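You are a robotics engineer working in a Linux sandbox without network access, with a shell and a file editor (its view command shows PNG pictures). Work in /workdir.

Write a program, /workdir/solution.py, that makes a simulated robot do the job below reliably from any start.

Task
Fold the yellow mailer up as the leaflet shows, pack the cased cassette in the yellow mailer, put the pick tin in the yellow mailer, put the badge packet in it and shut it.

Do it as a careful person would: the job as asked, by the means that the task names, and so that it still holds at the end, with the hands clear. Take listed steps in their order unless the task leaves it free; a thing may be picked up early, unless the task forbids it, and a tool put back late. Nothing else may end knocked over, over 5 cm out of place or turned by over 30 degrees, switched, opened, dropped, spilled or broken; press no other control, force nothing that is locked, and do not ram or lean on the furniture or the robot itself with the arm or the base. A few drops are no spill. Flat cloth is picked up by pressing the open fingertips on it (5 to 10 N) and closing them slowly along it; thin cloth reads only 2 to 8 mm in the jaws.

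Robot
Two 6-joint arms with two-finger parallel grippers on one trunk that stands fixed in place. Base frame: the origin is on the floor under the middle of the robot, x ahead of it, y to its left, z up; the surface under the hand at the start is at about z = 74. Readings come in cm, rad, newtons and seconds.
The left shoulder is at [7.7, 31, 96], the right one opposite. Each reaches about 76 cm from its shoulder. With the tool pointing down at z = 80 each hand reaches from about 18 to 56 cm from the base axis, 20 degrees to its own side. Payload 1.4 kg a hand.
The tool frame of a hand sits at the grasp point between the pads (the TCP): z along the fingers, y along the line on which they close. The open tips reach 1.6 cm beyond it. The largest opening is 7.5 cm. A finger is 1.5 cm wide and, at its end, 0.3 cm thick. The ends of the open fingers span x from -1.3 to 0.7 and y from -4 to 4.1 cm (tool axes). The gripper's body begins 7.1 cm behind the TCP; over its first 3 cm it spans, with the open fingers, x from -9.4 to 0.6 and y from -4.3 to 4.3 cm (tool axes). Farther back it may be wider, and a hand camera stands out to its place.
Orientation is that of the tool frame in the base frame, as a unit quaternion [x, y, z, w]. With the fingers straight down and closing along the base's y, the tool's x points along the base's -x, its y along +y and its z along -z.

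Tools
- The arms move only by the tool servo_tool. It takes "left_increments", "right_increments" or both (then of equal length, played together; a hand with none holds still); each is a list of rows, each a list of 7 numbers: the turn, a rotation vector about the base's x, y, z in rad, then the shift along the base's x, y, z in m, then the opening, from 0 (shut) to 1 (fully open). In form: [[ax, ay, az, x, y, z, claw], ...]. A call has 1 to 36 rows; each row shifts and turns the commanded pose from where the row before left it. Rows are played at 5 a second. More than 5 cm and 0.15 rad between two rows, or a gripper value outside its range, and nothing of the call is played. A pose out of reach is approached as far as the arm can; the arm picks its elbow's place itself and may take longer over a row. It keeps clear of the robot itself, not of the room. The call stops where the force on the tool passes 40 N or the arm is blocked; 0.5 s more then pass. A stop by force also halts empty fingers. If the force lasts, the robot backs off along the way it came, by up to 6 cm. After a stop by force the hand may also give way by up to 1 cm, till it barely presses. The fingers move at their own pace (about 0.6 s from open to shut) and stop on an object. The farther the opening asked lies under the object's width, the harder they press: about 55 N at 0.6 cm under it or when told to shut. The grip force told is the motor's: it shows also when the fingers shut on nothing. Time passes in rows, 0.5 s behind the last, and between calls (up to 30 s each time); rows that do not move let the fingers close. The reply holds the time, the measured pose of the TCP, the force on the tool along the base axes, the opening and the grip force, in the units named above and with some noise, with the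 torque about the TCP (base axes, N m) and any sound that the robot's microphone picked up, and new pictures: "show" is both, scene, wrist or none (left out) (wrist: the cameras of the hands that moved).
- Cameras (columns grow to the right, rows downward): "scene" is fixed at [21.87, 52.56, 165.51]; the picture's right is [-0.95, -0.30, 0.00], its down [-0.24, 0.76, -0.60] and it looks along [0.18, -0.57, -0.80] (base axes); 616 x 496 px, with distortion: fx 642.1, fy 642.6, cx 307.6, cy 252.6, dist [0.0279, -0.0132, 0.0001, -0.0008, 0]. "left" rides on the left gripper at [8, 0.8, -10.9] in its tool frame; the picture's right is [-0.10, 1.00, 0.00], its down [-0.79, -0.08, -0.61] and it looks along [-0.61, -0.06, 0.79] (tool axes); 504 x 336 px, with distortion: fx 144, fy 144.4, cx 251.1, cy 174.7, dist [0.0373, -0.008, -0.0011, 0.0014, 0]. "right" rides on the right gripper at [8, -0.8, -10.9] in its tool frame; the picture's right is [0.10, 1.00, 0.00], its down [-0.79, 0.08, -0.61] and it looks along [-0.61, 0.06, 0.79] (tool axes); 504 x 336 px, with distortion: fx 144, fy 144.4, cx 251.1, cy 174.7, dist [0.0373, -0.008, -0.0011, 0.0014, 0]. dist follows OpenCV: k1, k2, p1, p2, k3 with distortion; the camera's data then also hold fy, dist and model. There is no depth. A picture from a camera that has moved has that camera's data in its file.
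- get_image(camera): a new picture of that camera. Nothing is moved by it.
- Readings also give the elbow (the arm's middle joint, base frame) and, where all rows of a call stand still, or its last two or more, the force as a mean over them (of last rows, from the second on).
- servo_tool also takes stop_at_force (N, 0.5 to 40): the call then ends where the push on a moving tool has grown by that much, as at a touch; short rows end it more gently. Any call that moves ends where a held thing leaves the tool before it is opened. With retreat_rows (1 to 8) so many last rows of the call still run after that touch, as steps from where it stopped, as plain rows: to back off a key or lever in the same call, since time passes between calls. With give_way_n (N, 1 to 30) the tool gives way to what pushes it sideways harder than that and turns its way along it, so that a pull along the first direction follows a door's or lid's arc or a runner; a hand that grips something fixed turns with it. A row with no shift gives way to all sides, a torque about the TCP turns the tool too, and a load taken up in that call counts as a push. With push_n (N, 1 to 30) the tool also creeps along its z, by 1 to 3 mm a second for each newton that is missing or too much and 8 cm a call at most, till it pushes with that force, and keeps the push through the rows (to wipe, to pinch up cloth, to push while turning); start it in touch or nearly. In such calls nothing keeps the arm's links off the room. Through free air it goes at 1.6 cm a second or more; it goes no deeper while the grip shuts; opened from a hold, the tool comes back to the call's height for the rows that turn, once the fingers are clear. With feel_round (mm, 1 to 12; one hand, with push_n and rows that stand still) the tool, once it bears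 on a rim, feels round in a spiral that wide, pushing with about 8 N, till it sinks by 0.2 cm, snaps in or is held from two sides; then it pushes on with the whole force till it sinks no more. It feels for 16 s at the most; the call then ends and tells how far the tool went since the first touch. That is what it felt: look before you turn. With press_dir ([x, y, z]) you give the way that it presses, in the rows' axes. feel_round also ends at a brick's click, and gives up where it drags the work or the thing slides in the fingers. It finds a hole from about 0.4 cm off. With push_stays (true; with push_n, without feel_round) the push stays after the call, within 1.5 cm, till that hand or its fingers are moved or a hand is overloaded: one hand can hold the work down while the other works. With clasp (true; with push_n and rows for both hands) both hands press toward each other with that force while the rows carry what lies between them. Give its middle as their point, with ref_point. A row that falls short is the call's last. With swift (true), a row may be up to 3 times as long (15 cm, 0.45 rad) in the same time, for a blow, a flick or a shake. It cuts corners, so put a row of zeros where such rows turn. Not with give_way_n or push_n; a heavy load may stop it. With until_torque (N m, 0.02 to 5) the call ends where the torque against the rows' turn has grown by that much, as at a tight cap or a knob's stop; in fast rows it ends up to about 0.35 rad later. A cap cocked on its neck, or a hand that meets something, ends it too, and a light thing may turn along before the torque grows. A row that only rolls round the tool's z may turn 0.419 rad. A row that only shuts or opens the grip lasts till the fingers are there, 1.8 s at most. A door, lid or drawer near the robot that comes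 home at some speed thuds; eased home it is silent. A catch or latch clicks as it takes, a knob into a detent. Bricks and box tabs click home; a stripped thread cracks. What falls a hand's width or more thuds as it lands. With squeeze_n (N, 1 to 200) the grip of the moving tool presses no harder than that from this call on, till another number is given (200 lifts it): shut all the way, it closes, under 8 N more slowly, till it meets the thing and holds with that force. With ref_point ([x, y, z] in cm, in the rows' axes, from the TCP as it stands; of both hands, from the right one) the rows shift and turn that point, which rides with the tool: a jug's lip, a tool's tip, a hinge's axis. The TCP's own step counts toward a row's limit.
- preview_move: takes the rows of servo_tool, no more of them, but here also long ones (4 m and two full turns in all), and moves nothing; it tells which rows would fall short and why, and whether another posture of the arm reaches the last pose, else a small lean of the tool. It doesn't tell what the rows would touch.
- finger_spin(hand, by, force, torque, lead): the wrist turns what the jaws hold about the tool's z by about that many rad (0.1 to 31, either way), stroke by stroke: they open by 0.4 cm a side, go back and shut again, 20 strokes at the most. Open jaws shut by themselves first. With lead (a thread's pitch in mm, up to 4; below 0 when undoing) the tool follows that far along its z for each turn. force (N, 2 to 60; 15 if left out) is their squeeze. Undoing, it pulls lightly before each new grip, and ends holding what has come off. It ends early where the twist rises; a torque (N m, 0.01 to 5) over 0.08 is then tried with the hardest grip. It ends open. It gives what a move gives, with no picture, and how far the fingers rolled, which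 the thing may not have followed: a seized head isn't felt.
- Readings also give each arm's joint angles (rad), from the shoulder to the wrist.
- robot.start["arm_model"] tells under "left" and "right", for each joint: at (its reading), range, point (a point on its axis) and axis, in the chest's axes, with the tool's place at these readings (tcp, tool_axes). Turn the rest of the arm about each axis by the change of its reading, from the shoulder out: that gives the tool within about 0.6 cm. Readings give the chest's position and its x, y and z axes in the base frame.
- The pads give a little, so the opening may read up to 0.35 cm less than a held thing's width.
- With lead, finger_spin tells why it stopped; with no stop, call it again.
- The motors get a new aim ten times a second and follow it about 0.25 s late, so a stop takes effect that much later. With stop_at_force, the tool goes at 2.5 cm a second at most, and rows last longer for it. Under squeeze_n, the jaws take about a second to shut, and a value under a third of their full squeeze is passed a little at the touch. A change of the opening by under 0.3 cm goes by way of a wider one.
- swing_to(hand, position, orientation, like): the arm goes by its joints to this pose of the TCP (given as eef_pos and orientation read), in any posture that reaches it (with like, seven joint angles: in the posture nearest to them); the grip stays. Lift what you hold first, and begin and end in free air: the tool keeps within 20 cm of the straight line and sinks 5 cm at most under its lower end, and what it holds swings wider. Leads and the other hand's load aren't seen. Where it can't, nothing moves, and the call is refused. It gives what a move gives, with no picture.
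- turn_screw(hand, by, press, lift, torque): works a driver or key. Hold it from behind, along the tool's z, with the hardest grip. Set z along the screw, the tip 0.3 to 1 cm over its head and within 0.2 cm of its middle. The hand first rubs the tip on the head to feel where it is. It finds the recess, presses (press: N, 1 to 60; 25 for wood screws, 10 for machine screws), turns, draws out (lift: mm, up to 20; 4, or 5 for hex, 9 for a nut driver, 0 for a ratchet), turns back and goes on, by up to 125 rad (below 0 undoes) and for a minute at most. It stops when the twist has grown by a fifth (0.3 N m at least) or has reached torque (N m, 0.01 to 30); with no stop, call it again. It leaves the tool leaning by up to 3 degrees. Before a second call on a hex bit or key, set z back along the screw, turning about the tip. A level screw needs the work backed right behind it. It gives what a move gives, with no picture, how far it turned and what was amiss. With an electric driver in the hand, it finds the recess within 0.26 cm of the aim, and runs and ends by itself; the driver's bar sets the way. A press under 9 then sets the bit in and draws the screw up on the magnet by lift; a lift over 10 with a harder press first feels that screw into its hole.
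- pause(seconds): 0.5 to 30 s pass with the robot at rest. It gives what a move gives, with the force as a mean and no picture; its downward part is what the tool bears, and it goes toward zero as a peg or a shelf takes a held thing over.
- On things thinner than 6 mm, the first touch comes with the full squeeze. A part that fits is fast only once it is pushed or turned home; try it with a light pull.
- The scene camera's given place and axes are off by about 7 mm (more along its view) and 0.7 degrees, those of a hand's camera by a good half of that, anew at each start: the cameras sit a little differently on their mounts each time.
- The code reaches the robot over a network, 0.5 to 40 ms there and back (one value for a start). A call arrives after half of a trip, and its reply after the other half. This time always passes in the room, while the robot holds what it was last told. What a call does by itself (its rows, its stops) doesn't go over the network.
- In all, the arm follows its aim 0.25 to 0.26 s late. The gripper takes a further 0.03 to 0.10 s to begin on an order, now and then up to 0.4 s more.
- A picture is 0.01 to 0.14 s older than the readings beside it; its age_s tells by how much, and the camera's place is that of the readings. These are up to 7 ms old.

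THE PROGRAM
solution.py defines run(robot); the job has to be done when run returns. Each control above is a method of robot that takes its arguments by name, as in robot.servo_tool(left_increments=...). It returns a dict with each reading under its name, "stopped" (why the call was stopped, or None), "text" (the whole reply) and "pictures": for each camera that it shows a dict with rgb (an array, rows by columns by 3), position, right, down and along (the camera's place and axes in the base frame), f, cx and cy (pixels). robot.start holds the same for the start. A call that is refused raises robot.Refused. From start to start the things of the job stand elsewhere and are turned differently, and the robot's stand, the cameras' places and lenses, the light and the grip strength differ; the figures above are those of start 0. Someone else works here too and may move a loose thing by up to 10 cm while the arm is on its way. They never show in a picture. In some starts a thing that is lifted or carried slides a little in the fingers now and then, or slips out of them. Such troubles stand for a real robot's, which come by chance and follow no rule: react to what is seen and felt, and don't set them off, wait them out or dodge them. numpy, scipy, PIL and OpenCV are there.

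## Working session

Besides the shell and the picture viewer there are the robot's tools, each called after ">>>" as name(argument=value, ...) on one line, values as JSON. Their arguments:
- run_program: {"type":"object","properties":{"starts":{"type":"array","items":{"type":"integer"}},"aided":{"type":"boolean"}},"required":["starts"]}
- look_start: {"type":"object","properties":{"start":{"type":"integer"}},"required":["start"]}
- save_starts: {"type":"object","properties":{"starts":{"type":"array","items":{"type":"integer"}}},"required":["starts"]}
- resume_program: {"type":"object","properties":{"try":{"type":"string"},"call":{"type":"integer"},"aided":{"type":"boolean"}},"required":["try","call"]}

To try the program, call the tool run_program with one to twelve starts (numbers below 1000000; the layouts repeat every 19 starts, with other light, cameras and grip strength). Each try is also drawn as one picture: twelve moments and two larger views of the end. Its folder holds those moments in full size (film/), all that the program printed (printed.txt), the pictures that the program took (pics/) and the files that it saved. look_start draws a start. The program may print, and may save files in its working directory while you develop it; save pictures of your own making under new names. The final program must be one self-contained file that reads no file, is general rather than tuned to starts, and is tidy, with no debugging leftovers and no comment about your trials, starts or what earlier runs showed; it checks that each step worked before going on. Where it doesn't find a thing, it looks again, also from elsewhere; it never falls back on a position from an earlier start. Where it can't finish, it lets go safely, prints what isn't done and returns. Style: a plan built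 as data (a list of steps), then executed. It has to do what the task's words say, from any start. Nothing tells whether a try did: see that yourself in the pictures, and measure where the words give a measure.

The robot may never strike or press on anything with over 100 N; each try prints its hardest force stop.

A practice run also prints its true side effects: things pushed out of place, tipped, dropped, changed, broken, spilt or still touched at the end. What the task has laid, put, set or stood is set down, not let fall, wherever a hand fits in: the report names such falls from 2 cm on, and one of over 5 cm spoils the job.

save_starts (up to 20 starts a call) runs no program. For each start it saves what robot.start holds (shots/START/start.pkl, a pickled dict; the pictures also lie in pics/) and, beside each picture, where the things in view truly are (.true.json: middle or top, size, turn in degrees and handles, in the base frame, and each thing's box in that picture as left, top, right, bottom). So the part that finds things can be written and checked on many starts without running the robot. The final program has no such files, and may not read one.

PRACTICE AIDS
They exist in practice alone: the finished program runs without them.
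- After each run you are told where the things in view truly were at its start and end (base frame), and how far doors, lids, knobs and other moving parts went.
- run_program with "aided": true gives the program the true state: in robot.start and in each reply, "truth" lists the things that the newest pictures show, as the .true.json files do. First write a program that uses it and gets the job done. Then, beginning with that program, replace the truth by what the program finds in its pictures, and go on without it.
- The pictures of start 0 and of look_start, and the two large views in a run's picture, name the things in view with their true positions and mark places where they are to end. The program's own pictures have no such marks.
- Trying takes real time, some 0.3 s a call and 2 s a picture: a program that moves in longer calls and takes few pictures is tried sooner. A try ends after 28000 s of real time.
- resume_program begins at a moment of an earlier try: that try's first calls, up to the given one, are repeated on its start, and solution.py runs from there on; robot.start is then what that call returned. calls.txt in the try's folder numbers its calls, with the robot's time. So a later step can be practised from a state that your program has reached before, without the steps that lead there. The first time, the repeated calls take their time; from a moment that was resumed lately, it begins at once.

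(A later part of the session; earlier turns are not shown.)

```bash
cd /workdir && cat dev/b_move.py dev/f_job.py dev/i_plan.py
```

```text
# ---------------------------------------------------------------- moving

class Trouble(Exception):
    """A step did not work out."""


class Hands:
    """Both arms: their commanded poses, their readings, and moves given as true poses."""

    CORNERS = np.array([*product((-9.4, 0.6), (-4.3, 4.3), (-7.1, -10)), *product((6.7, 9.3), (-2, 2), (-9.6, -12.2)),
                        *product((-7.4, -1.4), (-3, 3), [-20])])

    def __init__(self, robot):
        self.robot = robot
        self.reading = robot.start
        chest = np.array(robot.start["chest position"])
        self.arm = {side: Kinematics(robot.start["arm_model"][side], chest) for side in SIDES}
        self.command = {side: self.read_pose(side) for side in SIDES}
        self.aim = dict(self.command)
        self.opening = {side: JAWS for side in SIDES}
        self.clicks = 0

    def listen(self, reply):
        """Counts the clicks that a reply tells of, and hands it on."""
        self.clicks += sum(line.count("click") for line in reply["text"].splitlines() if "heard" in line)
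        return reply

    def read_pose(self, side):
        rotation = Rotation.from_quat(self.reading[side + "_orientation"]).as_matrix()
        return frame(self.reading[side + "_eef_pos"], rotation)

    def pose(self, side):
        return self.arm[side].actual(self.read_pose(side))

    def force(self, side):
        return np.array(self.reading[side + "_force"])

    def width(self, side):
        return self.reading[side + "_gripper_width"]

    def reaches(self, side, *poses):
        """Whether the arm gets to all these poses with the hand clear of the table and of the robot's shelf."""
        for pose in poses:
            x, y, z = carry(pose, self.CORNERS).T
            if z.min() < TABLE + 0.8 or np.any((x < 17.5) & (abs(y) < 43) & (z < 88)):
                return False
            arm = self.arm[side]
            if arm.solve(pose)[1] < 0 or arm.solve(arm.command_for(pose))[1] < 0.05:
                return False
        return True

    @staticmethod
    def row(start, end, opening):
        step = gap(start, end)
        return [*map(float, np.r_[step[3:], step[:3] / 100, np.clip(opening / JAWS, 0, 1)])]

    def play(self, rows, **options):
        """Sends each hand's rows of (command pose, opening); returns why and in which row the arms stopped early."""
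        for first in range(0, len(next(iter(rows.values()))), 36):
            increments = {}
            for side in rows:
                increments[side + "_increments"] = []
                for pose, opening in rows[side][first:first + 36]:
                    increments[side + "_increments"].append(self.row(self.command[side], pose, opening))
                    self.command[side], self.opening[side] = pose, opening
            self.reading = self.listen(self.robot.servo_tool(**increments, **options))
            stopped = self.reading["stopped"]
            if stopped:
                number = re.search(r"row (\d+)", stopped)
                row = first + (int(number[1]) - 1 if number else 0)
                self.opening.update({side: path[min(row, len(path) - 1)][1] for side, path in rows.items()})
                self.take_up()
                return stopped, row
            for side in rows:
                miss = np.linalg.norm(gap(self.read_pose(side), self.command[side]) * (1, 1, 1, 12, 12, 12))
                if miss > 3 and f"{side} hand out of reach" in self.reading["text"]:
                    return f"fell short with the {side} hand", first
        return None, None

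    def gets_along(self, paths):
        """Whether the robot would take the hands along paths, as given to move, without the arms meeting."""
        rows = {}
        for side, path in paths.items():
            commands = [self.command[side], *[self.arm[side].command_for(pose) for pose, _ in path]]
            rows[side + "_increments"] = [self.row(a, b, self.opening[side]) for a, b in zip(commands, commands[1:])]
        return "fall short" not in self.robot.preview_move(**rows)["text"]

    def reset(self, side):
        """Makes the robot's commanded pose the one noted here, which a stop may have parted."""
        position, orientation = self.command[side][:3, 3], Rotation.from_matrix(self.command[side][:3, :3]).as_quat()
        with suppress(self.robot.Refused):
            self.reading = self.listen(self.robot.swing_to(
                hand=side, position=position.tolist(), orientation=orientation.tolist(),
                like=list(self.reading[side + "_joint angles"])))

    def take_up(self):
        """After a stop: commands both hands to stay where they are."""
        for side in SIDES:
            self.command[side] = self.read_pose(side)
            self.reset(side)

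    def wait(self, seconds):
        """Lets time pass. A stop takes the pressure off both hands, so they then press again."""
        self.reading = self.listen(self.robot.pause(seconds=seconds))
        if self.reading["stopped"]:
            self.take_up()
            self.move({side: [(self.aim[side], self.opening[side])] for side in SIDES}, step=0.7)

    def move(self, paths, step=4.0, rest=0, resumes=3, exact=True, **options):
        """Moves hands together along straight legs through their lists of (true pose, opening).
        A move that need not be exact may cut across what is out of reach."""
        rows, aims, legs = {side: [] for side in paths}, dict(self.aim), []
        for leg in range(max(len(path) for path in paths.values())):
            goals = {side: path[min(leg, len(path) - 1)] for side, path in paths.items()}
            starts = {side: rows[side][-1] if rows[side] else (self.command[side], self.opening[side]) for side in paths}
            ends = {side: self.arm[side].command_for(goals[side][0]) for side in paths}
            spans = [gap(starts[side][0], ends[side]) for side in paths]
            count = max(max(np.linalg.norm(s[:3]) / step, np.linalg.norm(s[3:]) / 0.13) for s in spans)
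            count = max(1, int(np.ceil(count - 0.1)))
            legs += [leg] * count
            for side, (goal, opening) in goals.items():
                start, before = starts[side]
                rows[side] += [(blend(start, ends[side], share), before + share * (opening - before))
                               for share in np.arange(1, count + 1) / count]
                aims[side] = goal
        for side in rows:
            for pose, _ in rows[side]:
                if exact and self.arm[side].solve(pose)[1] < -0.05:
                    raise Trouble(f"the {side} hand cannot reach {pose[:3, 3].round()}")
        self.aim = aims
        stopped, row = self.play({side: rows[side] + rows[side][-1:] * rest for side in rows}, **options)
        if stopped:
            # Card that snaps out from between open fingers ends a call, though nothing was meant to be held.
            snapped = "left the tool" in stopped and all(self.opening[side] for side in paths if f"{side} hand" in stopped)
            if not (snapped and resumes):
                raise Trouble(f"the arms {stopped}")
            leg = legs[min(row, len(legs) - 1)]
            left = {side: paths.get(side, [])[leg:] or [(aims[side], self.opening[side])] for side in SIDES}
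            self.aim = {side: self.pose(side) for side in SIDES}
            self.move(left, step, rest, resumes - 1, exact, **options)


# ---------------------------------------------------------------- the job at hand

WORLD = np.eye(4)

# Opposite corners of the folded tray, of its upright lid with the wings, and of the tuck flap.
OPEN_BOX = [((-9.6, -6.6, 0), (9.6, 6.8, 7.8)), ((-14.7, 6.3, 8), (14.7, 7.8, 18.6)), ((-8, 7, 18), (8, 8.8, 26))]


def put(point, rotation, aside=0.0, depth=1.6):
    """The pose of a tool so turned whose fingertip, this far aside of its middle, is at the point."""
    return frame(np.asarray(point) - rotation @ [0.05, aside, depth], rotation)


def leaning(x, y, z, lean=0):
    """In the mailer's frame: fingertips at a point, with the hand's back and its lean toward the lid."""
    return put((x, y, z), attitude(90, lean, 90))


def raised(pose, height):
    return frame((0, 0, height)) @ pose


def backed(pose, distance):
    return pose @ frame((0, 0, -distance))


def squared(x, y):
    """The mailer's pose at a place on the table, with its lid away from the robot."""
    return frame((x, y, TABLE), turn(Z, -90))


class Job:
    """The robot and what it knows. Paths are lists of (tool pose, opening), by default in the mailer's frame."""

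    def __init__(self, robot):
        self.robot = robot
        self.hands = Hands(robot)
        self.mailer = Mailer(self.hands)
        self.items = {item.name: item for item in things_to_pack()}
        self.room = None
        self.middle = -4.0
        self.packing = False
        self.unsure = {}

    @property
    def folds(self):
        return self.mailer.folds

    @property
    def box(self):
        """The pose of the box while it stands open to be packed."""
        return self.mailer.pose if self.packing else None

    def loose(self, but):
        """The items still on the table, but for one."""
        return [item for item in self.items.values() if item is not but and not item.packed]

    def views(self, *cameras):
        return [self.mailer.view(camera, self.robot.get_image(camera=camera)["pictures"][camera])
                for camera in cameras or ("scene", *SIDES)]

    def expect(self, name, angle, low, high):
        """Notes that a fold is about to change, so that the next look measures it."""
        self.folds[name], self.unsure[name] = angle, (low, high)

    def look(self, doubt=1.0):
        views = self.views()
        if not self.mailer.track(views, doubt, self.unsure):
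            raise Trouble("the mailer does not look as expected")
        self.unsure = {}
        return views

    def move(self, paths, base=None, **options):
        base = self.mailer.pose if base is None else base
        paths = {side: [(base @ pose, opening) for pose, opening in path] for side, path in paths.items()}
        self.hands.move(paths, **options)

    def go(self, side, *path, **options):
        self.move({side: path}, **options)

    def aim(self, side):
        return invert(self.mailer.pose) @ self.hands.aim[side]

    def grip(self, side, opening, **options):
        self.go(side, (self.aim(side), opening), **options)

    def rise(self, side, height=12):
        """Takes a hand straight up to at least this height over the table."""
        now = self.aim(side)
        if now[2, 3] < height - 1:
            self.go(side, (raised(now, height - now[2, 3]), self.hands.opening[side]))

    def pinch(self, side, low, high, **options):
        """Shuts the fingers and makes sure that they hold something of about this thickness."""
        self.grip(side, 0, rest=2, **options)
        self.check_hold(side, low, high)

    def check_hold(self, side, low, high):
        if not low < self.hands.width(side) < high:
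            raise Trouble(f"the {side} fingers read {self.hands.width(side):.1f} cm")

    def reaches(self, side, *poses):
        return self.hands.reaches(side, *[self.mailer.pose @ pose for pose in poses])

    def is_clear(self, side, poses, box, opening=JAWS):
        """Whether a hand, with a thing in it, gets to these poses in the world and keeps off the open box, if any."""
        def clearance(pose):
            balls = np.r_[arm_balls(self.hands.arm[side], pose, opening), [[*pose[:3, 3], min(4, opening)]]]
            points = carry(invert(box), balls[:, :3])
            return min((np.linalg.norm(points - np.clip(points, *corners), axis=1) - balls[:, 3]).min()
                       for corners in OPEN_BOX)

        return self.hands.reaches(side, *poses) and (box is None or all(clearance(pose) > 0.7 for pose in poses))

    def way_round(self, side, start, goal, box):
        """Poses in the world that lead to a goal, as far out from the box as they need to be; None if there are none."""
        if box is None:
            return [goal]
        outward = SIDES[side] * box[:3, 0]
        for distance in (-99, 23, 28, 33):
            way = [frame(outward * max(0, distance - outward @ (pose - box)[:3, 3])) @ pose for pose in (start, goal)]
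            legs = [(a, b, np.linalg.norm(gap(a, b) * (1, 1, 1, 9, 9, 9))) for a, b in zip([start, *way], [*way, goal])]
            poses = [blend(a, b, 1 - along / length) for a, b, length in legs for along in np.arange(0, length - 0.1, 4)]
            if self.is_clear(side, poses, box):
                return [*way, goal]
        return None

    def travel(self, side, goal, opening, **options):
        """Takes a hand to a pose in the world, round the box if that is in the way."""
        way = self.way_round(side, self.hands.aim[side], goal, self.box) or [goal]
        self.go(side, *[(pose, opening) for pose in way], base=WORLD, **options)

    def easiest(self, side, choices, poses_for):
        """The first choice whose poses are all in reach."""
        for choice in choices:
            if self.reaches(side, *poses_for(choice)):
                return choice
        raise Trouble(f"the work is out of the {side} hand's reach")

    def towards(self, place, share=1.0):
        """The motion, in the mailer's frame, that takes the mailer this share of the way to a place."""
        return invert(self.mailer.pose) @ blend(self.mailer.pose, place, share)

    def hold_down(self, side, x, y, lean, opening, depth):
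        """Presses the fingertips on card that lies on the table, leaning the hand as far as its reach needs."""
        def hand(z, lean, aside):
            return put((x, y, z), attitude(90, lean, 90 + SIDES[side] * aside))

        choices = product([*range(lean, 50, 5), *range(lean - 5, -1, -5)], (0, 35))
        choice = self.easiest(side, choices, lambda choice: [hand(z, *choice) for z in (12, -depth)])
        self.go(side, (hand(12, *choice), opening), (hand(1.5, *choice), opening))
        self.go(side, (hand(CARD - depth, *choice), opening), step=0.7)

    def miss(self, side, pose):
        """The shift, in the mailer's frame, from where the tool is to a pose."""
        return pose[:3, 3] - carry(invert(self.mailer.pose), self.hands.pose(side)[:3, 3])

    def drag(self, paths, extra=6, limit=7.0):
        """Slides pressed fingertips along paths, leading each hand by as much as friction holds it back."""
        leads = dict.fromkeys(paths, np.zeros(3))
        last = len(next(iter(paths.values()))) - 1
        for index in [*range(last), *[last] * extra]:
            self.move({side: [(frame(leads[side]) @ path[index], self.hands.opening[side])] for side, path in paths.items()},
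                      step=1.0)
            misses = {side: self.miss(side, path[index]) * (1, 1, 0) for side, path in paths.items()}
            for side, path in paths.items():
                lead = np.clip(leads[side] + 0.7 * misses[side], -limit, limit)
                ahead = raised(path[min(index + 1, last)], 1)
                leads[side] = next((lead * share for share in (1, 0.75, 0.5) if self.reaches(side, frame(lead * share) @ ahead)), 0 * lead)
            if index == last and np.abs(list(misses.values())).max() < 0.5:
                break
        self.move({side: [(path[-1], self.hands.opening[side])] for side, path in paths.items()})

    def stand_by(self, *sides):
        """Takes hands up and out to the sides, from where their cameras see the work."""
        paths = {}
        for side in sides or SIDES:
            now, opening = self.hands.aim[side], self.hands.opening[side]
            home = put((34, self.middle - SIDES[side] * 21, TABLE + 17), attitude(0, 20, 0))
            rise = max(0, TABLE + 13 - now[2, 3])
            ways = [frame(now[:3, 3] + rise * Z, blend(now, home, share)[:3, :3]) for share in (0, 0.25, 0.5, 1)]
            up = next((way for way in ways if self.hands.reaches(side, way)), home)
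            way = self.way_round(side, up, home, self.box) or [home]
            paths[side] = [(up, opening), *[(pose, 4) for pose in way]]
        self.move(paths, WORLD, exact=False, squeeze_n=200)


# ---------------------------------------------------------------- the plan

# A step's "springs" name the folds that move if it has to let go midway: likely angle, least and most.
# A "whole" step counts only when it has run to its end.
Step = namedtuple("Step", "title act check arguments springs tries whole", defaults=(None, (), {}, 5, False))

BACK = {"back wall": (25, 0, 70)}
LID = {"lid": (15, -10, 100), "tuck": (45, 20, 100), "left lid wing": (55, -5, 95), "right lid wing": (55, -5, 95)}


def sprung_wall(side):
    return {f"{side} outer wall": (48, 0, 92), f"{side} wall top": (45, 0, 92), f"{side} inner wall": (35, 0, 100)}


PLAN = [
    Step("find the mailer and the things to pack", survey, whole=True),
    Step("bring far things within reach", gather, all_in_reach, tries=6),
    Step("choose where to fold", choose_middle, whole=True),
    Step("make room for folding", make_room, has_room, ("ears",), tries=6),
    Step("square the blank up", square_up, is_square, tries=6),
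    Step("fold the left back ear", fold_back_ear, back_ear_stands, ("left",), {"left back ear": (45, 0, 120)}),
    Step("fold the right back ear", fold_back_ear, back_ear_stands, ("right",), {"right back ear": (45, 0, 120)}),
    Step("make room for rolling the walls", make_room, has_room, ("walls",)),
    Step("crease the back wall", crease_back_wall, back_wall_stays, (18, 38.5), BACK),
    Step("crease the front wall", crease_front_wall, front_wall_is_creased, (), {"front wall": (15, 0, 50)}),
    Step("bend the back wall further", crease_back_wall, back_wall_stays, (33, None), BACK),
    Step("raise the back wall halfway", crease_back_wall, back_wall_stays, (42, 41), BACK),
    Step("stand the front wall up", stand_front_wall, front_wall_stands, (), {"front wall": (60, 0, 120)}, 6, True),
    Step("fold the right front ear in", fold_front_ear, front_ear_stands, ("right",), {"right front ear": (45, -20, 130)}),
    Step("fold the left front ear in", fold_front_ear, front_ear_stands, ("left",), {"left front ear": (45, -20, 130)}),
    Step("roll the left wall in", roll_wall, wall_is_rolled, ("left",), {"back wall": (45, 20, 95), **sprung_wall("left")}),
    Step("roll the right wall in", roll_wall, wall_is_rolled, ("right",), sprung_wall("right")),
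    Step("set the box in the middle", place_box, box_is_placed),
    Step("pack the cased cassette", pack, is_packed, ("cased cassette",), tries=6),
    Step("pack the pick tin", pack, is_packed, ("pick tin",), tries=6),
    Step("pack the badge packet", pack, is_packed, ("badge packet",), tries=6),
    Step("crease the tuck flap", crease_tuck, tuck_is_creased, (), {"lid": (0, -10, 20), "tuck": (25, 0, 70)}),
    Step("fold the lid's wings in", enter_wings, wings_are_in, (), LID),
    Step("shut the lid", shut_lid, lid_is_shut, (), {"lid": (45, 10, 100), "tuck": (50, 20, 100)}),
]


def let_go(job):
    """Opens both hands a little, backs them off the work and takes them up."""
    hands = job.hands
    for side in SIDES:
        opening = min(JAWS, max(3, hands.width(side) + 1))
        now = hands.aim[side] = hands.pose(side)
        job.go(side, (now, opening), base=WORLD, rest=2, exact=False)
        if now[2, 3] < TABLE + 12 and hands.reaches(side, backed(now, 4)):
            with suppress(Trouble):
                job.go(side, (backed(now, 4), opening), base=WORLD, step=1.5)
    job.stand_by()
    for side in SIDES:
        hands.reset(side)


def recover(job, step):
    """After trouble: lets go and sees how things now stand; tells whether that worked."""
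    try:
        let_go(job)
        if job.room:
            for name, limits in step.springs.items():
                if name not in job.mailer.locked:
                    job.expect(name, *limits)
            job.look(3)
        return True
    except (Trouble, job.robot.Refused) as trouble:
        print(f"Trouble while letting go: {trouble}.")
        return False


def carry_out(job, step):
    """Tries a step till its check passes; tells whether it did."""
    for _ in range(step.tries):
        try:
            step.act(job, *step.arguments)
            seen = True
        except (Trouble, job.robot.Refused) as trouble:
            print(f"Trouble ({step.title}): {trouble}.")
            seen = recover(job, step) and not step.whole
        if seen and (step.check is None or step.check(job, *step.arguments)):
            return True
        print(f"Not yet done: {step.title}.")
    return False


def run(robot):
    job = Job(robot)
    for index, step in enumerate(PLAN):
        if not carry_out(job, step):
            print("Not done: " + "; ".join(rest.title for rest in PLAN[index:]) + ".")
            return
    print("The mailer is folded, packed and shut.")
```

```bash
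cd /workdir && cat dev/g_items.py
```

```text
# ---------------------------------------------------------------- steps: looking round and making room

def survey(job):
    """Looks at the blank from several sides, which also calibrates the arms, then finds the rest."""
    mailer = job.mailer
    views = job.views()
    mailer.search(views, 25, 180)
    middle = np.clip(mailer.pose[1, 3], -12, 2)
    for x, aside, height, yaw, lean, toward in [(38, 12, 15, 0, 10, 0), (42, 17, 14, 0, 55, 90), (32, 15, 15, 70, 10, 0),
                                                (45, 12, 16, 0, 50, 0), (38, 29, 22, 0, 20, 0)]:
        job.move({side: [(put((x, middle - sign * aside, TABLE + height), attitude(sign * yaw, lean, sign * toward)), JAWS)]
                  for side, sign in SIDES.items()}, WORLD, rest=2)
        views += job.views()
    mailer.search(views[::2], 12, 40)
    mailer.errors = mailer.fit(views, np.geomspace(6, 0.5, 14), (3, 3, 0.1, 1, 1, 10))[0]
    if not mailer.track(views, 1, {}) or min(np.divide(*mailer.support(views[camera::3])) for camera in range(3)) < 0.6:
        raise Trouble("the cameras do not agree on the flat mailer")
    for item in job.items.values():
        if item.search(views[:3] + views[-6:]) < 0.62:
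            find(job, item)
    job.room = Room(views, mailer, job.items.values())


def find(job, item):
    """Looks for an item from more and more places."""
    sign = SIDES[item.side]
    for looks, (x, aside) in enumerate([(None, None), (36, 26), (44, 34), (46, 19), (30, 34), (30, 14)]):
        if x:
            job.travel(item.side, put((x, job.middle - sign * aside, TABLE + 22), attitude(0, 25, 0)), JAWS, rest=2)
        if item.search(job.views("scene", item.side)) > 0.63 - 0.025 * looks:
            return
    raise Trouble(f"the {item.name} is not to be seen")


def is_too_far(job, item):
    """Whether a flat item lies beyond all grasps that are steep enough to be sure."""
    grasps = [grasp for grasp in all_grasps() if not grasp.short and grasp.lean <= 30]
    return item.size[2] < 3 and not any(job.hands.reaches(item.side, item.pose @ holding(item, grasp, True))
                                        for grasp in grasps)


def draw_near(job, item):
    """Hooks the shut fingers behind a flat item and slides it toward the arm. Rolled on its side, the hand reaches farthest."""
    def hand(ahead, z, lean, roll=90):
        x, y, _ = item.pose[:3, 3] - job.hands.arm[side].points[0]
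        azimuth = np.degrees(np.arctan2(y, x))
        point = level(item.pose)[:3, 3] + ahead * heading(azimuth) + z * Z
        return put(point, attitude(azimuth + roll, lean, azimuth))

    side = item.side
    job.travel(side, hand(-10, 15, 35, 0), 0, rest=2)
    find(job, item)
    ways = ([hand(ahead, 6, lean), hand(ahead, 0.5, lean), hand(-2, 0.4, 42), hand(-1, 7, 42)]
            for ahead in np.arange(6.5, 0, -0.5) for lean in (45, 52, 58))
    above, *rest = next((way for way in ways if job.hands.reaches(side, *way)), [None])
    if above is None:
        raise Trouble(f"the {item.name} is out of reach")
    job.go(side, (above, 0), base=WORLD)
    job.go(side, *[(pose, 0) for pose in rest], base=WORLD, step=1)
    job.go(side, (hand(-16, 15, 25, 0), 4), base=WORLD, rest=2)
    find(job, item)


def is_hemmed_in(job, item):
    """Whether the fingers cannot get down round a flat item."""
    return item.size[2] < 3 and (item.stuck or not any(can_take(job, item, item.pose, grasp, job.box)
                                                       for grasp in all_grasps()))


def draw_clear(job, item):
    """Presses the shut fingers on a flat item and slides it to the nearest open place."""
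    def hand(pose, z, lean):
        x, y, _ = item.pose[:3, 3] - job.hands.arm[side].points[0]
        azimuth = np.degrees(np.arctan2(y, x))
        return put(pose[:3, 3] + (item.size[2] / 2 + z) * Z, attitude(azimuth, lean, azimuth))

    def way_to(shift, lean):
        beyond = frame(1.2 * shift) @ item.pose
        return [hand(item.pose, 7, lean), hand(item.pose, -1.2, lean), hand(beyond, -1.2, lean), hand(beyond, 7, lean)]

    def is_open(place):
        around = item.footprint(place, 1, 3)
        return (job.room.is_free(around).all() and not any(other.covers(around, 0).any() for other in job.loose(item))
                and (job.packing or not job.mailer.covers(carry(invert(job.mailer.pose), item.footprint(place, 0, 0))).any())
                and any(can_take(job, item, place, grasp, job.box) for grasp in all_grasps()[:6]))

    side = item.side
    shifts = [distance * heading(angle) for distance in range(3, 14, 2) for angle in range(0, 360, 30)]
    ways = (way_to(shift, lean) for shift in shifts if is_open(frame(shift) @ item.pose) for lean in (25, 40, 0, -28))
    way = next((way for way in ways if job.is_clear(side, way, job.box, 0)), None)
    if way is None:
        raise Trouble(f"there is no room round the {item.name}")
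    above, pressed, *rest = way
    job.travel(side, above, 0, rest=1)
    if descend(job, side, [raised(pressed, 4.5), raised(pressed, 2.2), pressed], 0) < 2.2:
        job.go(side, *[(pose, 0) for pose in rest], base=WORLD, step=1)
    item.stuck = False
    job.stand_by(side)
    find(job, item)


def free_up(job, item):
    """Slides a flat item to where it can be picked up, if it cannot be where it lies."""
    if is_too_far(job, item):
        draw_near(job, item)
        job.stand_by(item.side)
    elif is_hemmed_in(job, item):
        draw_clear(job, item)


def gather(job):
    for item in job.items.values():
        free_up(job, item)


def all_in_reach(job):
    return not any(is_too_far(job, item) or is_hemmed_in(job, item) for item in job.items.values())


def flat_place(job, y):
    """Where the blank is to lie for folding: on the table's edge at most, and short of what stands behind."""
    return squared(min(max(35, job.room.near + 6), job.room.far(y) - 32), y)


# Where the leaning hands pass low over the table, as (half width, from y, to y) in the blank's frame.
SWEPT_LOW = [(27, -3, 19)]
SWEPT_TALL = {"ears": [(35.5, 8.5, 29), (29.5, -1.5, 9), (26.5, -16, 0)], "walls": [(36.5, -16, 9), (22, 0, 33)]}


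def barred(job, item, middle, stages):
    """A test for the points that the blank or a hand will sweep over in these stages of the work at this y."""
    flat = flat_place(job, middle)
    places = [blend(job.mailer.pose, flat, share) for share in np.linspace(0, 1, 6)] + [squared(41, middle)]
    places = [invert(place) for place in places]
    swept = [area for stage in stages for area in SWEPT_TALL[stage]] if item.size[2] > 3 else SWEPT_LOW

    def test(points):
        x, y, _ = carry(invert(flat), points).T
        return (any(np.any((abs(x) < half) & (low < y) & (y < high)) for half, low, high in swept)
                or any(job.mailer.covers(carry(place, points)).any() for place in places))
    return test


def in_the_way(job, middle, stage, margin):
    """The items that have to be moved before a stage, the outermost first."""
    items = [item for item in job.items.values() if (stage == "ears" or item.size[2] > 3)
             and (barred(job, item, middle, [stage])(item.footprint(item.pose, margin, margin))
                  or item.size[2] < 3 and not can_pack(job, item, item.pose, margin))]
    return sorted(items, key=lambda item: -abs(item.pose[1, 3] - middle))


def way_out(job, item, middle, stage):
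    """A way to take an item to where it can stay for the rest of the folding, or at least for this stage."""
    lasting = stage == "ears" and item.size[2] > 3 and way_aside(job, item, barred(job, item, middle, SWEPT_TALL))
    return lasting or way_aside(job, item, barred(job, item, middle, [stage]))


def choose_middle(job):
    """Picks the y for the folding that needs few things moved, with a place for each of them."""
    def trouble(middle):
        moves = len(in_the_way(job, middle, "ears", 1) + in_the_way(job, middle, "walls", 1))
        return 10 * moves + abs(middle - job.mailer.pose[1, 3]) / 2 + (middle + 4) ** 2 / 4

    def homeless(middle):
        poses, count = {item: item.pose for item in job.items.values()}, 0
        for item in in_the_way(job, middle, "ears", 0.5):
            way = way_out(job, item, middle, "ears")
            count += way is None
            item.pose = way[1] if way else item.pose
        for item, pose in poses.items():
            item.pose = pose
        return count

    counts = {}
    for middle in sorted(range(-12, 5, 2), key=trouble):
        counts[middle] = homeless(middle)
        if not counts[middle]:
            break
    job.middle = min(counts, key=counts.get)


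def make_room(job, stage):
    for item in in_the_way(job, job.middle, stage, 0.5):
        free_up(job, item)
        if way_out(job, item, job.middle, stage):
            move_aside(job, item, lambda: way_out(job, item, job.middle, stage))


def has_room(job, stage):
    return not any(is_hemmed_in(job, item) or way_out(job, item, job.middle, stage)
                   for item in in_the_way(job, job.middle, stage, -0.5))


def square_up(job):
    """Slides the blank to its place under the fingertips of both hands. It slips, so they go farther than it has to."""
    job.look(2)
    if is_square(job):
        return
    place = flat_place(job, job.middle)
    ends = np.array([[-12, 0, 0], [12, 0, 0]])
    shares = np.linspace(0, min(1.6, 12 / abs(carry(job.towards(place), ends) - ends).max()), 8)

    def path_for(x, y, lean):
        rotation = job.towards(place)[:3, :3] @ attitude(90, lean, 90 + np.sign(x) * 30)
        return [put(carry(job.towards(place, share), (x, y, 0)), rotation) for share in shares]

    spots = {}
    for side, sign in SIDES.items():
        choices = [(sign * x, y, lean) for lean in (0, 15, 30) for x, y in ((12, 0), (10, 6), (16, 0), (10, -5), (9, 12))]
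        spots[side] = job.easiest(side, choices, lambda spot: [raised(pose, z) for pose in path_for(*spot) for z in (0, 12)])
    job.move({side: [(raised(path_for(*spots[side])[0], 12), 0)] for side in SIDES})
    job.look(2)
    job.move({side: [(raised(path_for(*spots[side])[0], 2), 0)] for side in SIDES})
    job.move({side: [(raised(path_for(*spots[side])[0], -1.2), 0)] for side in SIDES}, step=1.0)
    job.drag({side: [raised(pose, -1.2) for pose in path_for(*spots[side])[1:]] for side in SIDES})
    job.mailer.pose = job.mailer.pose @ job.towards(place, shares[-1] / 1.6)
    job.stand_by()
    job.look(3)


def is_square(job):
    offset = gap(job.mailer.pose, flat_place(job, job.middle))
    return np.hypot(*offset[:2]) < 2.5 and abs(np.degrees(offset[5])) < 6


# ---------------------------------------------------------------- steps: picking and packing

Grasp = namedtuple("Grasp", "skew short lean flip")

PACKING_PLACE = squared(40, -3)


def packing_grasps(item, skews=(0, 12, -12)):
    """The grasps with which the wrist passes the upright lid."""
    leans = (20, 26) if item.size[0] < 8 else (0, 10) if item.size[2] > 3 else [0]
    return [Grasp(*values) for values in product(skews, [0], leans, (0, 180))]


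def all_grasps():
    return [Grasp(*values) for values in product((0, 12, -12, 24, -24), (0, 1.5), (0, 15, 30, -20, -30, 40), (0, 180))]


def holding(item, grasp, skewed=False):
    """The tool's pose in an item's frame. A skewed grasp turns the item square as the fingers shut."""
    height = max(item.size[2] - 2.5, 0.3 + 0.65 * np.sin(np.radians(abs(grasp.lean))))
    tool = put((-grasp.short, 0, height - item.size[2] / 2), attitude(*np.array([grasp.skew * skewed, grasp.lean, grasp.skew * skewed])))
    return frame(rotation=turn(Z, grasp.flip)) @ tool


def hovering(job, item, tool, box):
    """Where the hand can take its last look, or None; a standing item shows its colour only from the side."""
    aside = tool[:3, 1] * np.sign(tool[1, 1])
    poses = [frame(7 * Z + distance * aside) @ tool for distance in ((12, -12, 8) if item.size[2] > 3 else [0])]
    return next((pose for pose in poses if pose[1, 3] > -50 and job.is_clear(item.side, [pose], box)), None)


def can_take(job, item, pose, grasp, box):
    tool = pose @ holding(item, grasp, True)
    tips = carry(tool, list(product((-2, 0.7), (-4.3, 4.3), [1])))
    return ((item.size[2] > 3 or job.room.is_free(item.footprint(pose, -2, 1.3)).all())
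            and not any(other.covers(tips, 0).any() for other in job.loose(item))
            and job.is_clear(item.side, [tool, raised(tool, 9)], box) and hovering(job, item, tool, box) is not None)


def packing_poses(job, item, grasp):
    """In the mailer's frame: the tool beside the box, over it and down in it.
    A standing cassette goes along the back wall; the lying things go on the floor, or on a lying cassette."""
    cassette, height = job.items["cased cassette"], CARD + item.size[2] / 2
    if item.size[2] > 3:
        place = frame((item.slot, 3.4, height), turn(X, 6) @ turn(Z, 180))
    elif item is cassette:
        place = frame((item.slot, 0, height), turn(Z, 180))
    else:
        place = frame((item.slot, -1.7, height + cassette.size[2] * (cassette.size[2] < 3)), turn(Z, 90))
    tool = place @ holding(item, grasp._replace(flip=0))
    above = frame((0, -2.4 if item.size[2] > 3 else -0.5, 10)) @ tool
    return frame((SIDES[item.side] * 19 - item.slot, -2, 1)) @ above, above, tool


def way_in(job, item, pose, box, **limits):
    """A grasp for packing an item that lies at this pose, and the way from there to the box; None if there is none."""
    for grasp in packing_grasps(item, **limits):
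        if can_take(job, item, pose, grasp, box):
            start = raised(pose @ holding(item, grasp, True), 5)
            way = job.way_round(item.side, start, box @ packing_poses(job, item, grasp)[0], box)
            if way:
                return grasp, [start, *way]
    return None


def can_pack(job, item, pose, margin, **limits):
    """Whether an item could be packed from a pose, even if the box came to stand a little nearer to it than planned."""
    box = frame(unit((pose - PACKING_PLACE)[:3, 3] * (1, 1, 0)) * (1.5 + margin)) @ PACKING_PLACE
    return way_in(job, item, pose, box if job.box is None else job.box, **limits) is not None


def sidle_up(item, tool):
    """A way round an item that barely fits the jaws: one finger comes down beside it and pushes, the other follows."""
    def tipped(angle, push):
        aside = JAWS / 2 - item.size[1] / 2 + push
        return about(carry(tool, (0, JAWS / 2 - aside, 1.6)), along, angle) @ tool @ frame((0, -aside, 0))

    along = unit(np.cross(Z, tool[:3, 1]))
    return [raised(tipped(17, -1.4), 3), tipped(17, -1.4), tipped(17, 0.8), tipped(0, 1.3)]


def pick_up(job, item, plan):
    """Lifts an item, looking again just before. The plan gives a grasp and a place for it, which are returned."""
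    side, opening = item.side, min(JAWS, item.size[1] + 3.3)
    for _ in range(4):
        way = plan()
        if way is None:
            raise Trouble(f"there is no way to move the {item.name}")
        before, grasp = item.pose, way[0]
        tool = before @ holding(item, grasp, True)
        job.travel(side, hovering(job, item, tool, job.box), opening, rest=2)
        match, item.pose = item.fit(job.views(side), before)
        change = gap(before, item.pose)
        if match < 0.5:
            find(job, item)
        elif np.linalg.norm(change[:3]) < 2 and abs(change[5]) < 0.2:
            tool = item.pose @ holding(item, grasp, True)
            tight = opening - item.size[1] < 1.5
            poses = sidle_up(item, tool) if tight else [raised(tool, 4), raised(tool, 2), tool]
            job.go(side, (raised(tool, 6), opening), base=WORLD)
            if descend(job, side, poses, opening, 0.8 if tight else 1.5) > 1.4:
                item.stuck = True
                raise Trouble(f"the fingers do not get down beside the {item.name}")
            job.pinch(side, item.size[1] - 0.5, item.size[1] + 0.4, squeeze_n=25)
            job.go(side, (raised(poses[-1], 4), 0), base=WORLD, step=1.5)
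            return way
    raise Trouble(f"the {item.name} keeps moving")


def descend(job, side, poses, opening, step=1.5):
    """Takes a hand down through poses as long as nothing holds it up; returns how far it stays above the last."""
    for pose in poses:
        job.go(side, (pose, opening), base=WORLD, step=step, rest=1)
        height = job.hands.pose(side)[2, 3]
        if height > pose[2, 3] + 1.6:
            break
    return height - poses[-1][2, 3]


def lower(job, item, tool, above):
    """Takes the held item down till the tool is at this pose; returns how far it stays above that."""
    job.go(item.side, (above, 0), base=WORLD, step=3)
    job.check_hold(item.side, item.size[1] - 0.5, item.size[1] + 0.4)
    return descend(job, item.side, [raised(tool, 4), raised(tool, 2), tool], 0)


def release(job, item, above):
    opening = min(JAWS, job.hands.width(item.side) + 1.0)
    job.grip(item.side, opening, rest=2)
    job.go(item.side, (above, opening), base=WORLD, step=1.5, squeeze_n=200)


def set_down(job, item, tool):
    lower(job, item, tool, raised(tool, 4))
    release(job, item, raised(tool, 4))


def free_places(job, item, is_barred):
    """Places on the item's side of the table from which it can be packed, the nearest first."""
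    spots = product(np.arange(22, 62, 1.5), np.arange(6, 54, 1.5) * -SIDES[item.side])
    for x, y in sorted(spots, key=lambda xy: np.linalg.norm(xy - item.pose[:2, 3])):
        centre = np.array([[x, y, TABLE]])
        if not job.room.is_free(centre).all() or is_barred(centre):
            continue
        for yaw in range(-80, 100, 20):
            place = frame((x, y, item.pose[2, 3]), turn(Z, yaw))
            fingers = item.footprint(place, 0.5, 2)
            if (job.room.is_free(fingers).all() and item.footprint(place, 0, 0)[:, 1].min() > job.room.right
                    and not any(other.covers(fingers, 0.5).any() for other in job.loose(item))
                    and not is_barred(item.footprint(place, 1.2, 1.2)) and can_pack(job, item, place, 1.2, skews=[0])):
                yield place
                yield place @ frame(rotation=turn(Z, 180))


def way_aside(job, item, is_barred):
    """A grasp, and a free place not barred to which it can take the item; None if there is none."""
    places = list(islice(free_places(job, item, is_barred), 100))
    for grasp in all_grasps():
        if places and can_take(job, item, item.pose, grasp, job.box):
            start = raised(item.pose @ holding(item, grasp, True), 4)
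            for place in places:
                tool = place @ holding(item, grasp)
                between = [blend(start, raised(tool, 4), share) for share in (1, 0.75, 0.5, 0.25)]
                if job.is_clear(item.side, [tool, *between], job.box):
                    return grasp, place
    return None


def move_aside(job, item, plan):
    grasp, item.pose = pick_up(job, item, plan)
    set_down(job, item, item.pose @ holding(item, grasp))
    job.stand_by(item.side)
    find(job, item)


def peek(job, item):
    """Looks into the box from above and notes whether the item is there."""
    job.go(item.side, (leaning(0, -2, 12, 15), 4), rest=2)
    views = job.look(1.5)
    reach = 2.2 if item.size[2] < 3 else 20
    item.packed = max(item.area_in_box(view, job.mailer.pose, reach) for view in views) > 4
    job.go(item.side, (leaning(SIDES[item.side] * 16, -4, 14, 20), 4))
    job.stand_by(item.side)


def pack(job, name):
    """Puts an item in the box. If it does not go down there, it is taken back to where it lay."""
    def near_box(points):
        return (abs(carry(invert(job.box), points)[:, 0]) < 19).any()

    item = job.items[name]
    if item.lifted:
        peek(job, item)
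        if item.packed:
            return
    find(job, item)
    free_up(job, item)
    if way_in(job, item, item.pose, job.box) is None:
        move_aside(job, item, lambda: way_aside(job, item, near_box))
    grasp, way = pick_up(job, item, lambda: way_in(job, item, item.pose, job.box))
    item.lifted = True
    job.go(item.side, *[(pose, 0) for pose in way], base=WORLD, step=3)
    job.check_hold(item.side, item.size[1] - 0.5, item.size[1] + 0.4)
    job.look(1.5)
    _, above, tool = (job.box @ pose for pose in packing_poses(job, item, grasp))
    if lower(job, item, tool, above) > 2.5:
        job.go(item.side, *[(pose, 0) for pose in [above, *way[::-1]]], base=WORLD, step=3)
        set_down(job, item, raised(way[0], -5))
        raise Trouble(f"the {name} does not go down into the box")
    if item.size[2] < 3:        # the tuck flap needs a gap behind the front wall
        job.go(item.side, (frame((0, 1.3, 0)) @ job.aim(item.side), 0), step=0.5)
    release(job, item, above)
    peek(job, item)


def is_packed(job, name):
    return job.items[name].packed
```

```bash
cd /workdir && cat dev/a_kin.py dev/c_model.py; cat mk.sh lg.sh w.sh st.py
```

```text
import re
from collections import namedtuple
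from contextlib import suppress
from itertools import islice, product

import cv2
import numpy as np
from scipy.spatial.transform import Rotation

# Lengths are in cm. Angles are in degrees, except for joint angles and rotation vectors.
TABLE = 74.0
JAWS = 7.5
SIDES = {"right": 1, "left": -1}
OTHER = {"right": "left", "left": "right"}
X, Y, Z = np.eye(3)


# ---------------------------------------------------------------- geometry

def unit(v):
    v = np.asarray(v, float)
    return v / np.linalg.norm(v)


def spin(vector):
    return cv2.Rodrigues(np.asarray(vector, float))[0]


def spin_vector(matrix):
    return Rotation.from_matrix(matrix).as_rotvec()


def turn(axis, degrees):
    return spin(np.asarray(axis, float) * np.radians(degrees))


def frame(position=(0, 0, 0), rotation=None):
    pose = np.eye(4)
    pose[:3, 3] = position
    if rotation is not None:
        pose[:3, :3] = rotation
    return pose


def about(point, axis, degrees):
    rotation = turn(axis, degrees)
    return frame(point - rotation @ point, rotation)


def nudge(six):
    return frame(six[:3], spin(six[3:]))


def invert(pose):
    return frame(-pose[:3, :3].T @ pose[:3, 3], pose[:3, :3].T)


def carry(pose, points):
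    return np.asarray(points, float) @ pose[:3, :3].T + pose[:3, 3]


def blend(a, b, share):
    twist = spin_vector(b[:3, :3] @ a[:3, :3].T)
    return frame(a[:3, 3] + share * (b[:3, 3] - a[:3, 3]), spin(share * twist) @ a[:3, :3])


def gap(a, b):
    """Shift and rotation vector that lead from pose a to pose b."""
    return np.r_[b[:3, 3] - a[:3, 3], spin_vector(b[:3, :3] @ a[:3, :3].T)]


def lever(arm):
    """Maps a small shift and turn at one point to the shift and turn at another, this far from it."""
    matrix = np.eye(6)
    matrix[:3, 3:] = [[0, arm[2], -arm[1]], [-arm[2], 0, arm[0]], [arm[1], -arm[0], 0]]
    return matrix


def wrap(degrees, period=360):
    return (degrees + period / 2) % period - period / 2


def heading(degrees):
    return np.array([np.cos(np.radians(degrees)), np.sin(np.radians(degrees)), 0.0])


def bearing(pose):
    """The heading of a pose's x axis."""
    return np.degrees(np.arctan2(pose[1, 0], pose[0, 0]))


def level(pose):
    """The pose set down flat on the table."""
    return frame((*pose[:2, 3], TABLE), turn(Z, bearing(pose)))


def attitude(yaw, lean=0.0, toward=0.0):
    """Tool axes: fingers down, the hand's back toward yaw, then the fingers leant toward a heading."""
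    return turn(heading(toward - 90), lean) @ turn(Z, yaw) @ np.diag([-1.0, 1.0, -1.0])


# ---------------------------------------------------------------- arm model

class Kinematics:
    """An arm's chain, with small unknown errors at every link and at the camera's mount."""

    JOINTS = [0, 1, 3, 4, 5, 6]
    WRIST = np.array([-4.4, 0.0, -16.7])
    SPREAD = np.r_[[0.6] * 3, np.radians([0.65] * 3),                       # the arm's foot
                   [0.14] * 18,                                             # link lengths
                   np.radians([0.45, 0.45, 0.45, 2.0, 2.0, 2.0]),           # joint zeros
                   [0.3] * 3, np.radians([0.35] * 3)]                       # camera mount

    def __init__(self, model, chest):
        self.zero = np.array(model["at"])[self.JOINTS]
        self.limits = np.array(model["range"])[self.JOINTS]
        self.points = np.array(model["point"])[self.JOINTS] + chest
        self.axes = np.array([unit(model["axis"][j]) for j in self.JOINTS])
        tool = Rotation.from_matrix(np.array(model["tool_axes"]).T).as_matrix()
        self.tool = frame(model["tcp"] + chest, tool)
        self.error = np.zeros(len(self.SPREAD))
        self.sense = np.sign(self.axes[0, 2])

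    def links(self, q):
        """Nominal joint points, joint axes, link rotations and the tool's pose."""
        pose, points, axes, rotations = np.eye(4), [], [], []
        for point, axis, angle in zip(self.points, self.axes, np.degrees(q - self.zero)):
            pose = pose @ about(point, axis, angle)
            points.append(carry(pose, point))
            axes.append(pose[:3, :3] @ axis)
            rotations.append(pose[:3, :3])
        return np.array(points), np.array(axes), rotations, pose @ self.tool

    def nominal(self, q):
        return self.links(q)[3]

    def sensitivity(self, q):
        """The nominal tool pose, and how each error parameter shifts and turns it."""
        points, axes, rotations, tool = self.links(q)
        tcp = tool[:3, 3]
        slope = np.zeros((6, len(self.SPREAD)))
        slope[:, :6] = lever(tcp - points[0])
        slope[:3, 6:24] = np.hstack(rotations)
        slope[:, 24:30] = np.r_[np.cross(axes, tcp - points).T, axes.T]
        return tool, slope

    def actual(self, pose):
        """Where the tool truly is when it reads this pose."""
        offset = self.sensitivity(self.solve(pose)[0])[1] @ self.error
        return frame(pose[:3, 3] + offset[:3], spin(offset[3:]) @ pose[:3, :3])

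    def solve(self, pose):
        """Joint angles for a nominal pose, and the room left to the nearest joint limit (rad)."""
        wrist = carry(pose, self.WRIST) - self.points[0]
        azimuth = np.arctan2(wrist[1], wrist[0])
        local = spin(-azimuth * Z) @ pose[:3, :3]
        pitch = np.arctan2(-local[2, 2], local[0, 2])
        sway = np.arcsin(np.clip(local[1, 2], -1, 1))
        bent = spin(pitch * Y) @ spin(sway * Z) @ spin(np.pi / 2 * Y)
        twist = bent.T @ local
        roll = np.arctan2(twist[1, 0], twist[0, 0])
        out = np.hypot(*wrist[:2]) - 2.0 - 7.3 * np.cos(pitch)
        up = wrist[2] + self.points[0, 2] - self.points[1, 2] + 7.3 * np.sin(pitch)
        upper, fore, crook = 26.4, 25.22, 0.2402
        cosine = (out ** 2 + up ** 2 - upper ** 2 - fore ** 2) / (2 * upper * fore)
        bend = np.arccos(np.clip(cosine, -1, 1))
        shoulder = np.arctan2(out, up) - np.arctan2(fore * np.sin(bend), upper + fore * np.cos(bend))
        elbow = bend + crook
        q = np.array([self.sense * azimuth, shoulder, elbow, pitch - shoulder - elbow + np.pi / 2,
                      np.pi / 2 - self.sense * sway, self.sense * roll])
        room = min((q - self.limits[:, 0]).min(), (self.limits[:, 1] - q).min(), 2 * (0.96 - cosine))
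        return q, room

    def command_for(self, pose):
        """The pose to command so that the tool truly gets to this one."""
        command = pose
        for _ in range(2):
            offset = self.sensitivity(self.solve(command)[0])[1] @ self.error
            command = frame(pose[:3, 3] - offset[:3], spin(-offset[3:]) @ pose[:3, :3])
        return command


# ---------------------------------------------------------------- the mailer
# Its frame has the origin under the middle of the base, x to the right and y toward the lid.
# The base's own fold angle tells how far the weight of the lid has rocked the mailer back.

CARD = 0.3


def mirrored(half):
    return half + [(-x, y) for x, y in half[::-1]]


def cut_pattern():
    """Each panel's parent, the way it sticks out, its crease's distance that way, and its flat outline."""
    panels = {
        "base": (None, -Y, -5.9, mirrored([(9.32, -5.9), (9.32, 5.9)])),
        "front wall": ("base", -Y, 5.9, mirrored([(0.2, -12.1), (0.8, -12.4), (1.1, -13.15), (9, -13.15), (9, -5.9)])),
        "back wall": ("base", Y, 5.9, mirrored([(9, 5.9), (9, 13.2)])),
        "lid": ("back wall", Y, 13.2, mirrored([(8.3, 13.2), (8.3, 24.75)])),
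        "tuck": ("lid", Y, 24.75, mirrored([(7.85, 24.75), (7.8, 29.5), (7.5, 30.5), (6.8, 31.2), (5.8, 31.55)])),
    }
    ear = [(9, 6.2), (14, 6.2), (14.35, 6.6), (14.35, 11.4), (11.9, 12.8), (9, 13)]
    inner = [(17.32, -5.6), (24.25, -5.35), (24.25, -4.1), (24.55, -4.1), (24.55, -2.1), (24.25, -2.1)]
    wing = [(8.18, 13.45), (9.5, 13.7), (10.7, 14.3), (12, 15.3), (13.3, 16.7), (14.6, 18.3), (14.6, 21.75),
            (8.18, 24.1)]
    for side, sign in SIDES.items():
        for name, parent, crease, outline in [
            ("front ear", "front wall", 9, [(x, -y) for x, y in ear[::-1]]),
            ("back ear", "back wall", 9, ear),
            ("outer wall", "base", 9.32, [(9.32, -6), (16.63, -6), (16.63, 6), (9.32, 6)]),
            ("wall top", f"{side} outer wall", 16.63, [(16.63, -5.65), (17.32, -5.65), (17.32, 5.65), (16.63, 5.65)]),
            ("inner wall", f"{side} wall top", 17.32, inner + [(x, -y) for x, y in inner[::-1]]),
            ("lid wing", "lid", 8.18, wing),
        ]:
            panels[f"{side} {name}"] = (parent, sign * X, crease, [(sign * x, y) for x, y in outline[::sign]])
    return panels


PANELS = cut_pattern()


def placement(name, folds):
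    """Takes a panel from its place in the flat blank to its place under these fold angles."""
    if name is None:
        return np.eye(4)
    parent, outward, crease, _ = PANELS[name]
    return placement(parent, folds) @ about(outward * crease + Z * CARD / 2, np.cross(outward, Z), folds.get(name, 0))


def spot(name, folds, x, y, z=0.0):
    """Where a point of a panel gets to; z is 0 on its outer face."""
    return carry(placement(name, folds), [x, y, z])
#!/bin/bash
# mk.sh            : final program
# mk.sh dev [RUN STEP] [STOP]: with the recorder; RUN STEP resumes before that step
cd /workdir
cat dev/[a-i]_*.py > solution.py
if [ "$1" = dev ]; then
python3 - "$@" >> solution.py <<'P'
import sys,pickle,glob,base64,os
a=sys.argv[2:]
print('\nSTOP=',int(os.environ.get('STOP',99)))
if a:
    f=glob.glob(f'runs/{a[0]}*/states.pkl')[0]; s=pickle.load(open(f,'rb'))[int(a[1])]
    print('STATE=',repr(base64.b64encode(pickle.dumps(s,2)).decode())); print(f.split('/')[1],'call',s['call'],file=sys.stderr)
else: print('STATE=None')
P
cat dev/x_dev.py >> solution.py
fi
python3 -m py_compile solution.py
#!/bin/bash
# lg.sh RUN START FROM [TO]: the log of steps FROM..TO
awk -v a=$3 -v b=${4:-$3} '/^== /{on=($2>=a && $2<=b)} on' /workdir/runs/$1*_start$2/log.txt | sed -E 's/ w0\.0[0-9]//g; s/lag/d/g; s/\. / /g; s/\.\]/]/g; s/ +/ /g; s/\[ /[/g; s/ \]/]/g; s/-0([] ])/0\1/g; s/^([0-9]+) t[0-9]+ [a-z_]+:/\1 /; s/>[a-z_]+:/>/'
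#!/bin/bash
# w.sh RUN START FROM TO N: log without item noise
./lg.sh $1 $2 $3 $4 | sed -E 's/ (cassette|tin|packet)\[[^]]*\]//g; s/ STOP stopped in row/ STOP/; s/\(the readings are.*//' | cut -c1-${6:-250} | head -${5:-60}
# load the state of a run before a step: from st import *; job=load('076',68,5)
import sys,pickle,glob,json,time
for f in sorted(glob.glob('/workdir/dev/[a-i]_*.py')): exec(open(f).read())
np.set_printoptions(precision=1,suppress=True,linewidth=200)
src=open('/workdir/dev/x_dev.py').read(); exec(src[src.index('def short'):src.index('class Spy')]); exec(src[src.index('def restore'):src.index('_track =')])
def load(run,start,k):
    d=glob.glob(f'/workdir/runs/{run}*_start{start}')[0]; st=unplain(pickle.load(open(d+'/states.pkl','rb'))[k])
    s0=pickle.load(open('/workdir/shots/0/start.pkl','rb'))
    class R:
        start={**s0,**st['start']}
    job=Job(R); restore(job,st); job.truth=st['truth']; return job
```

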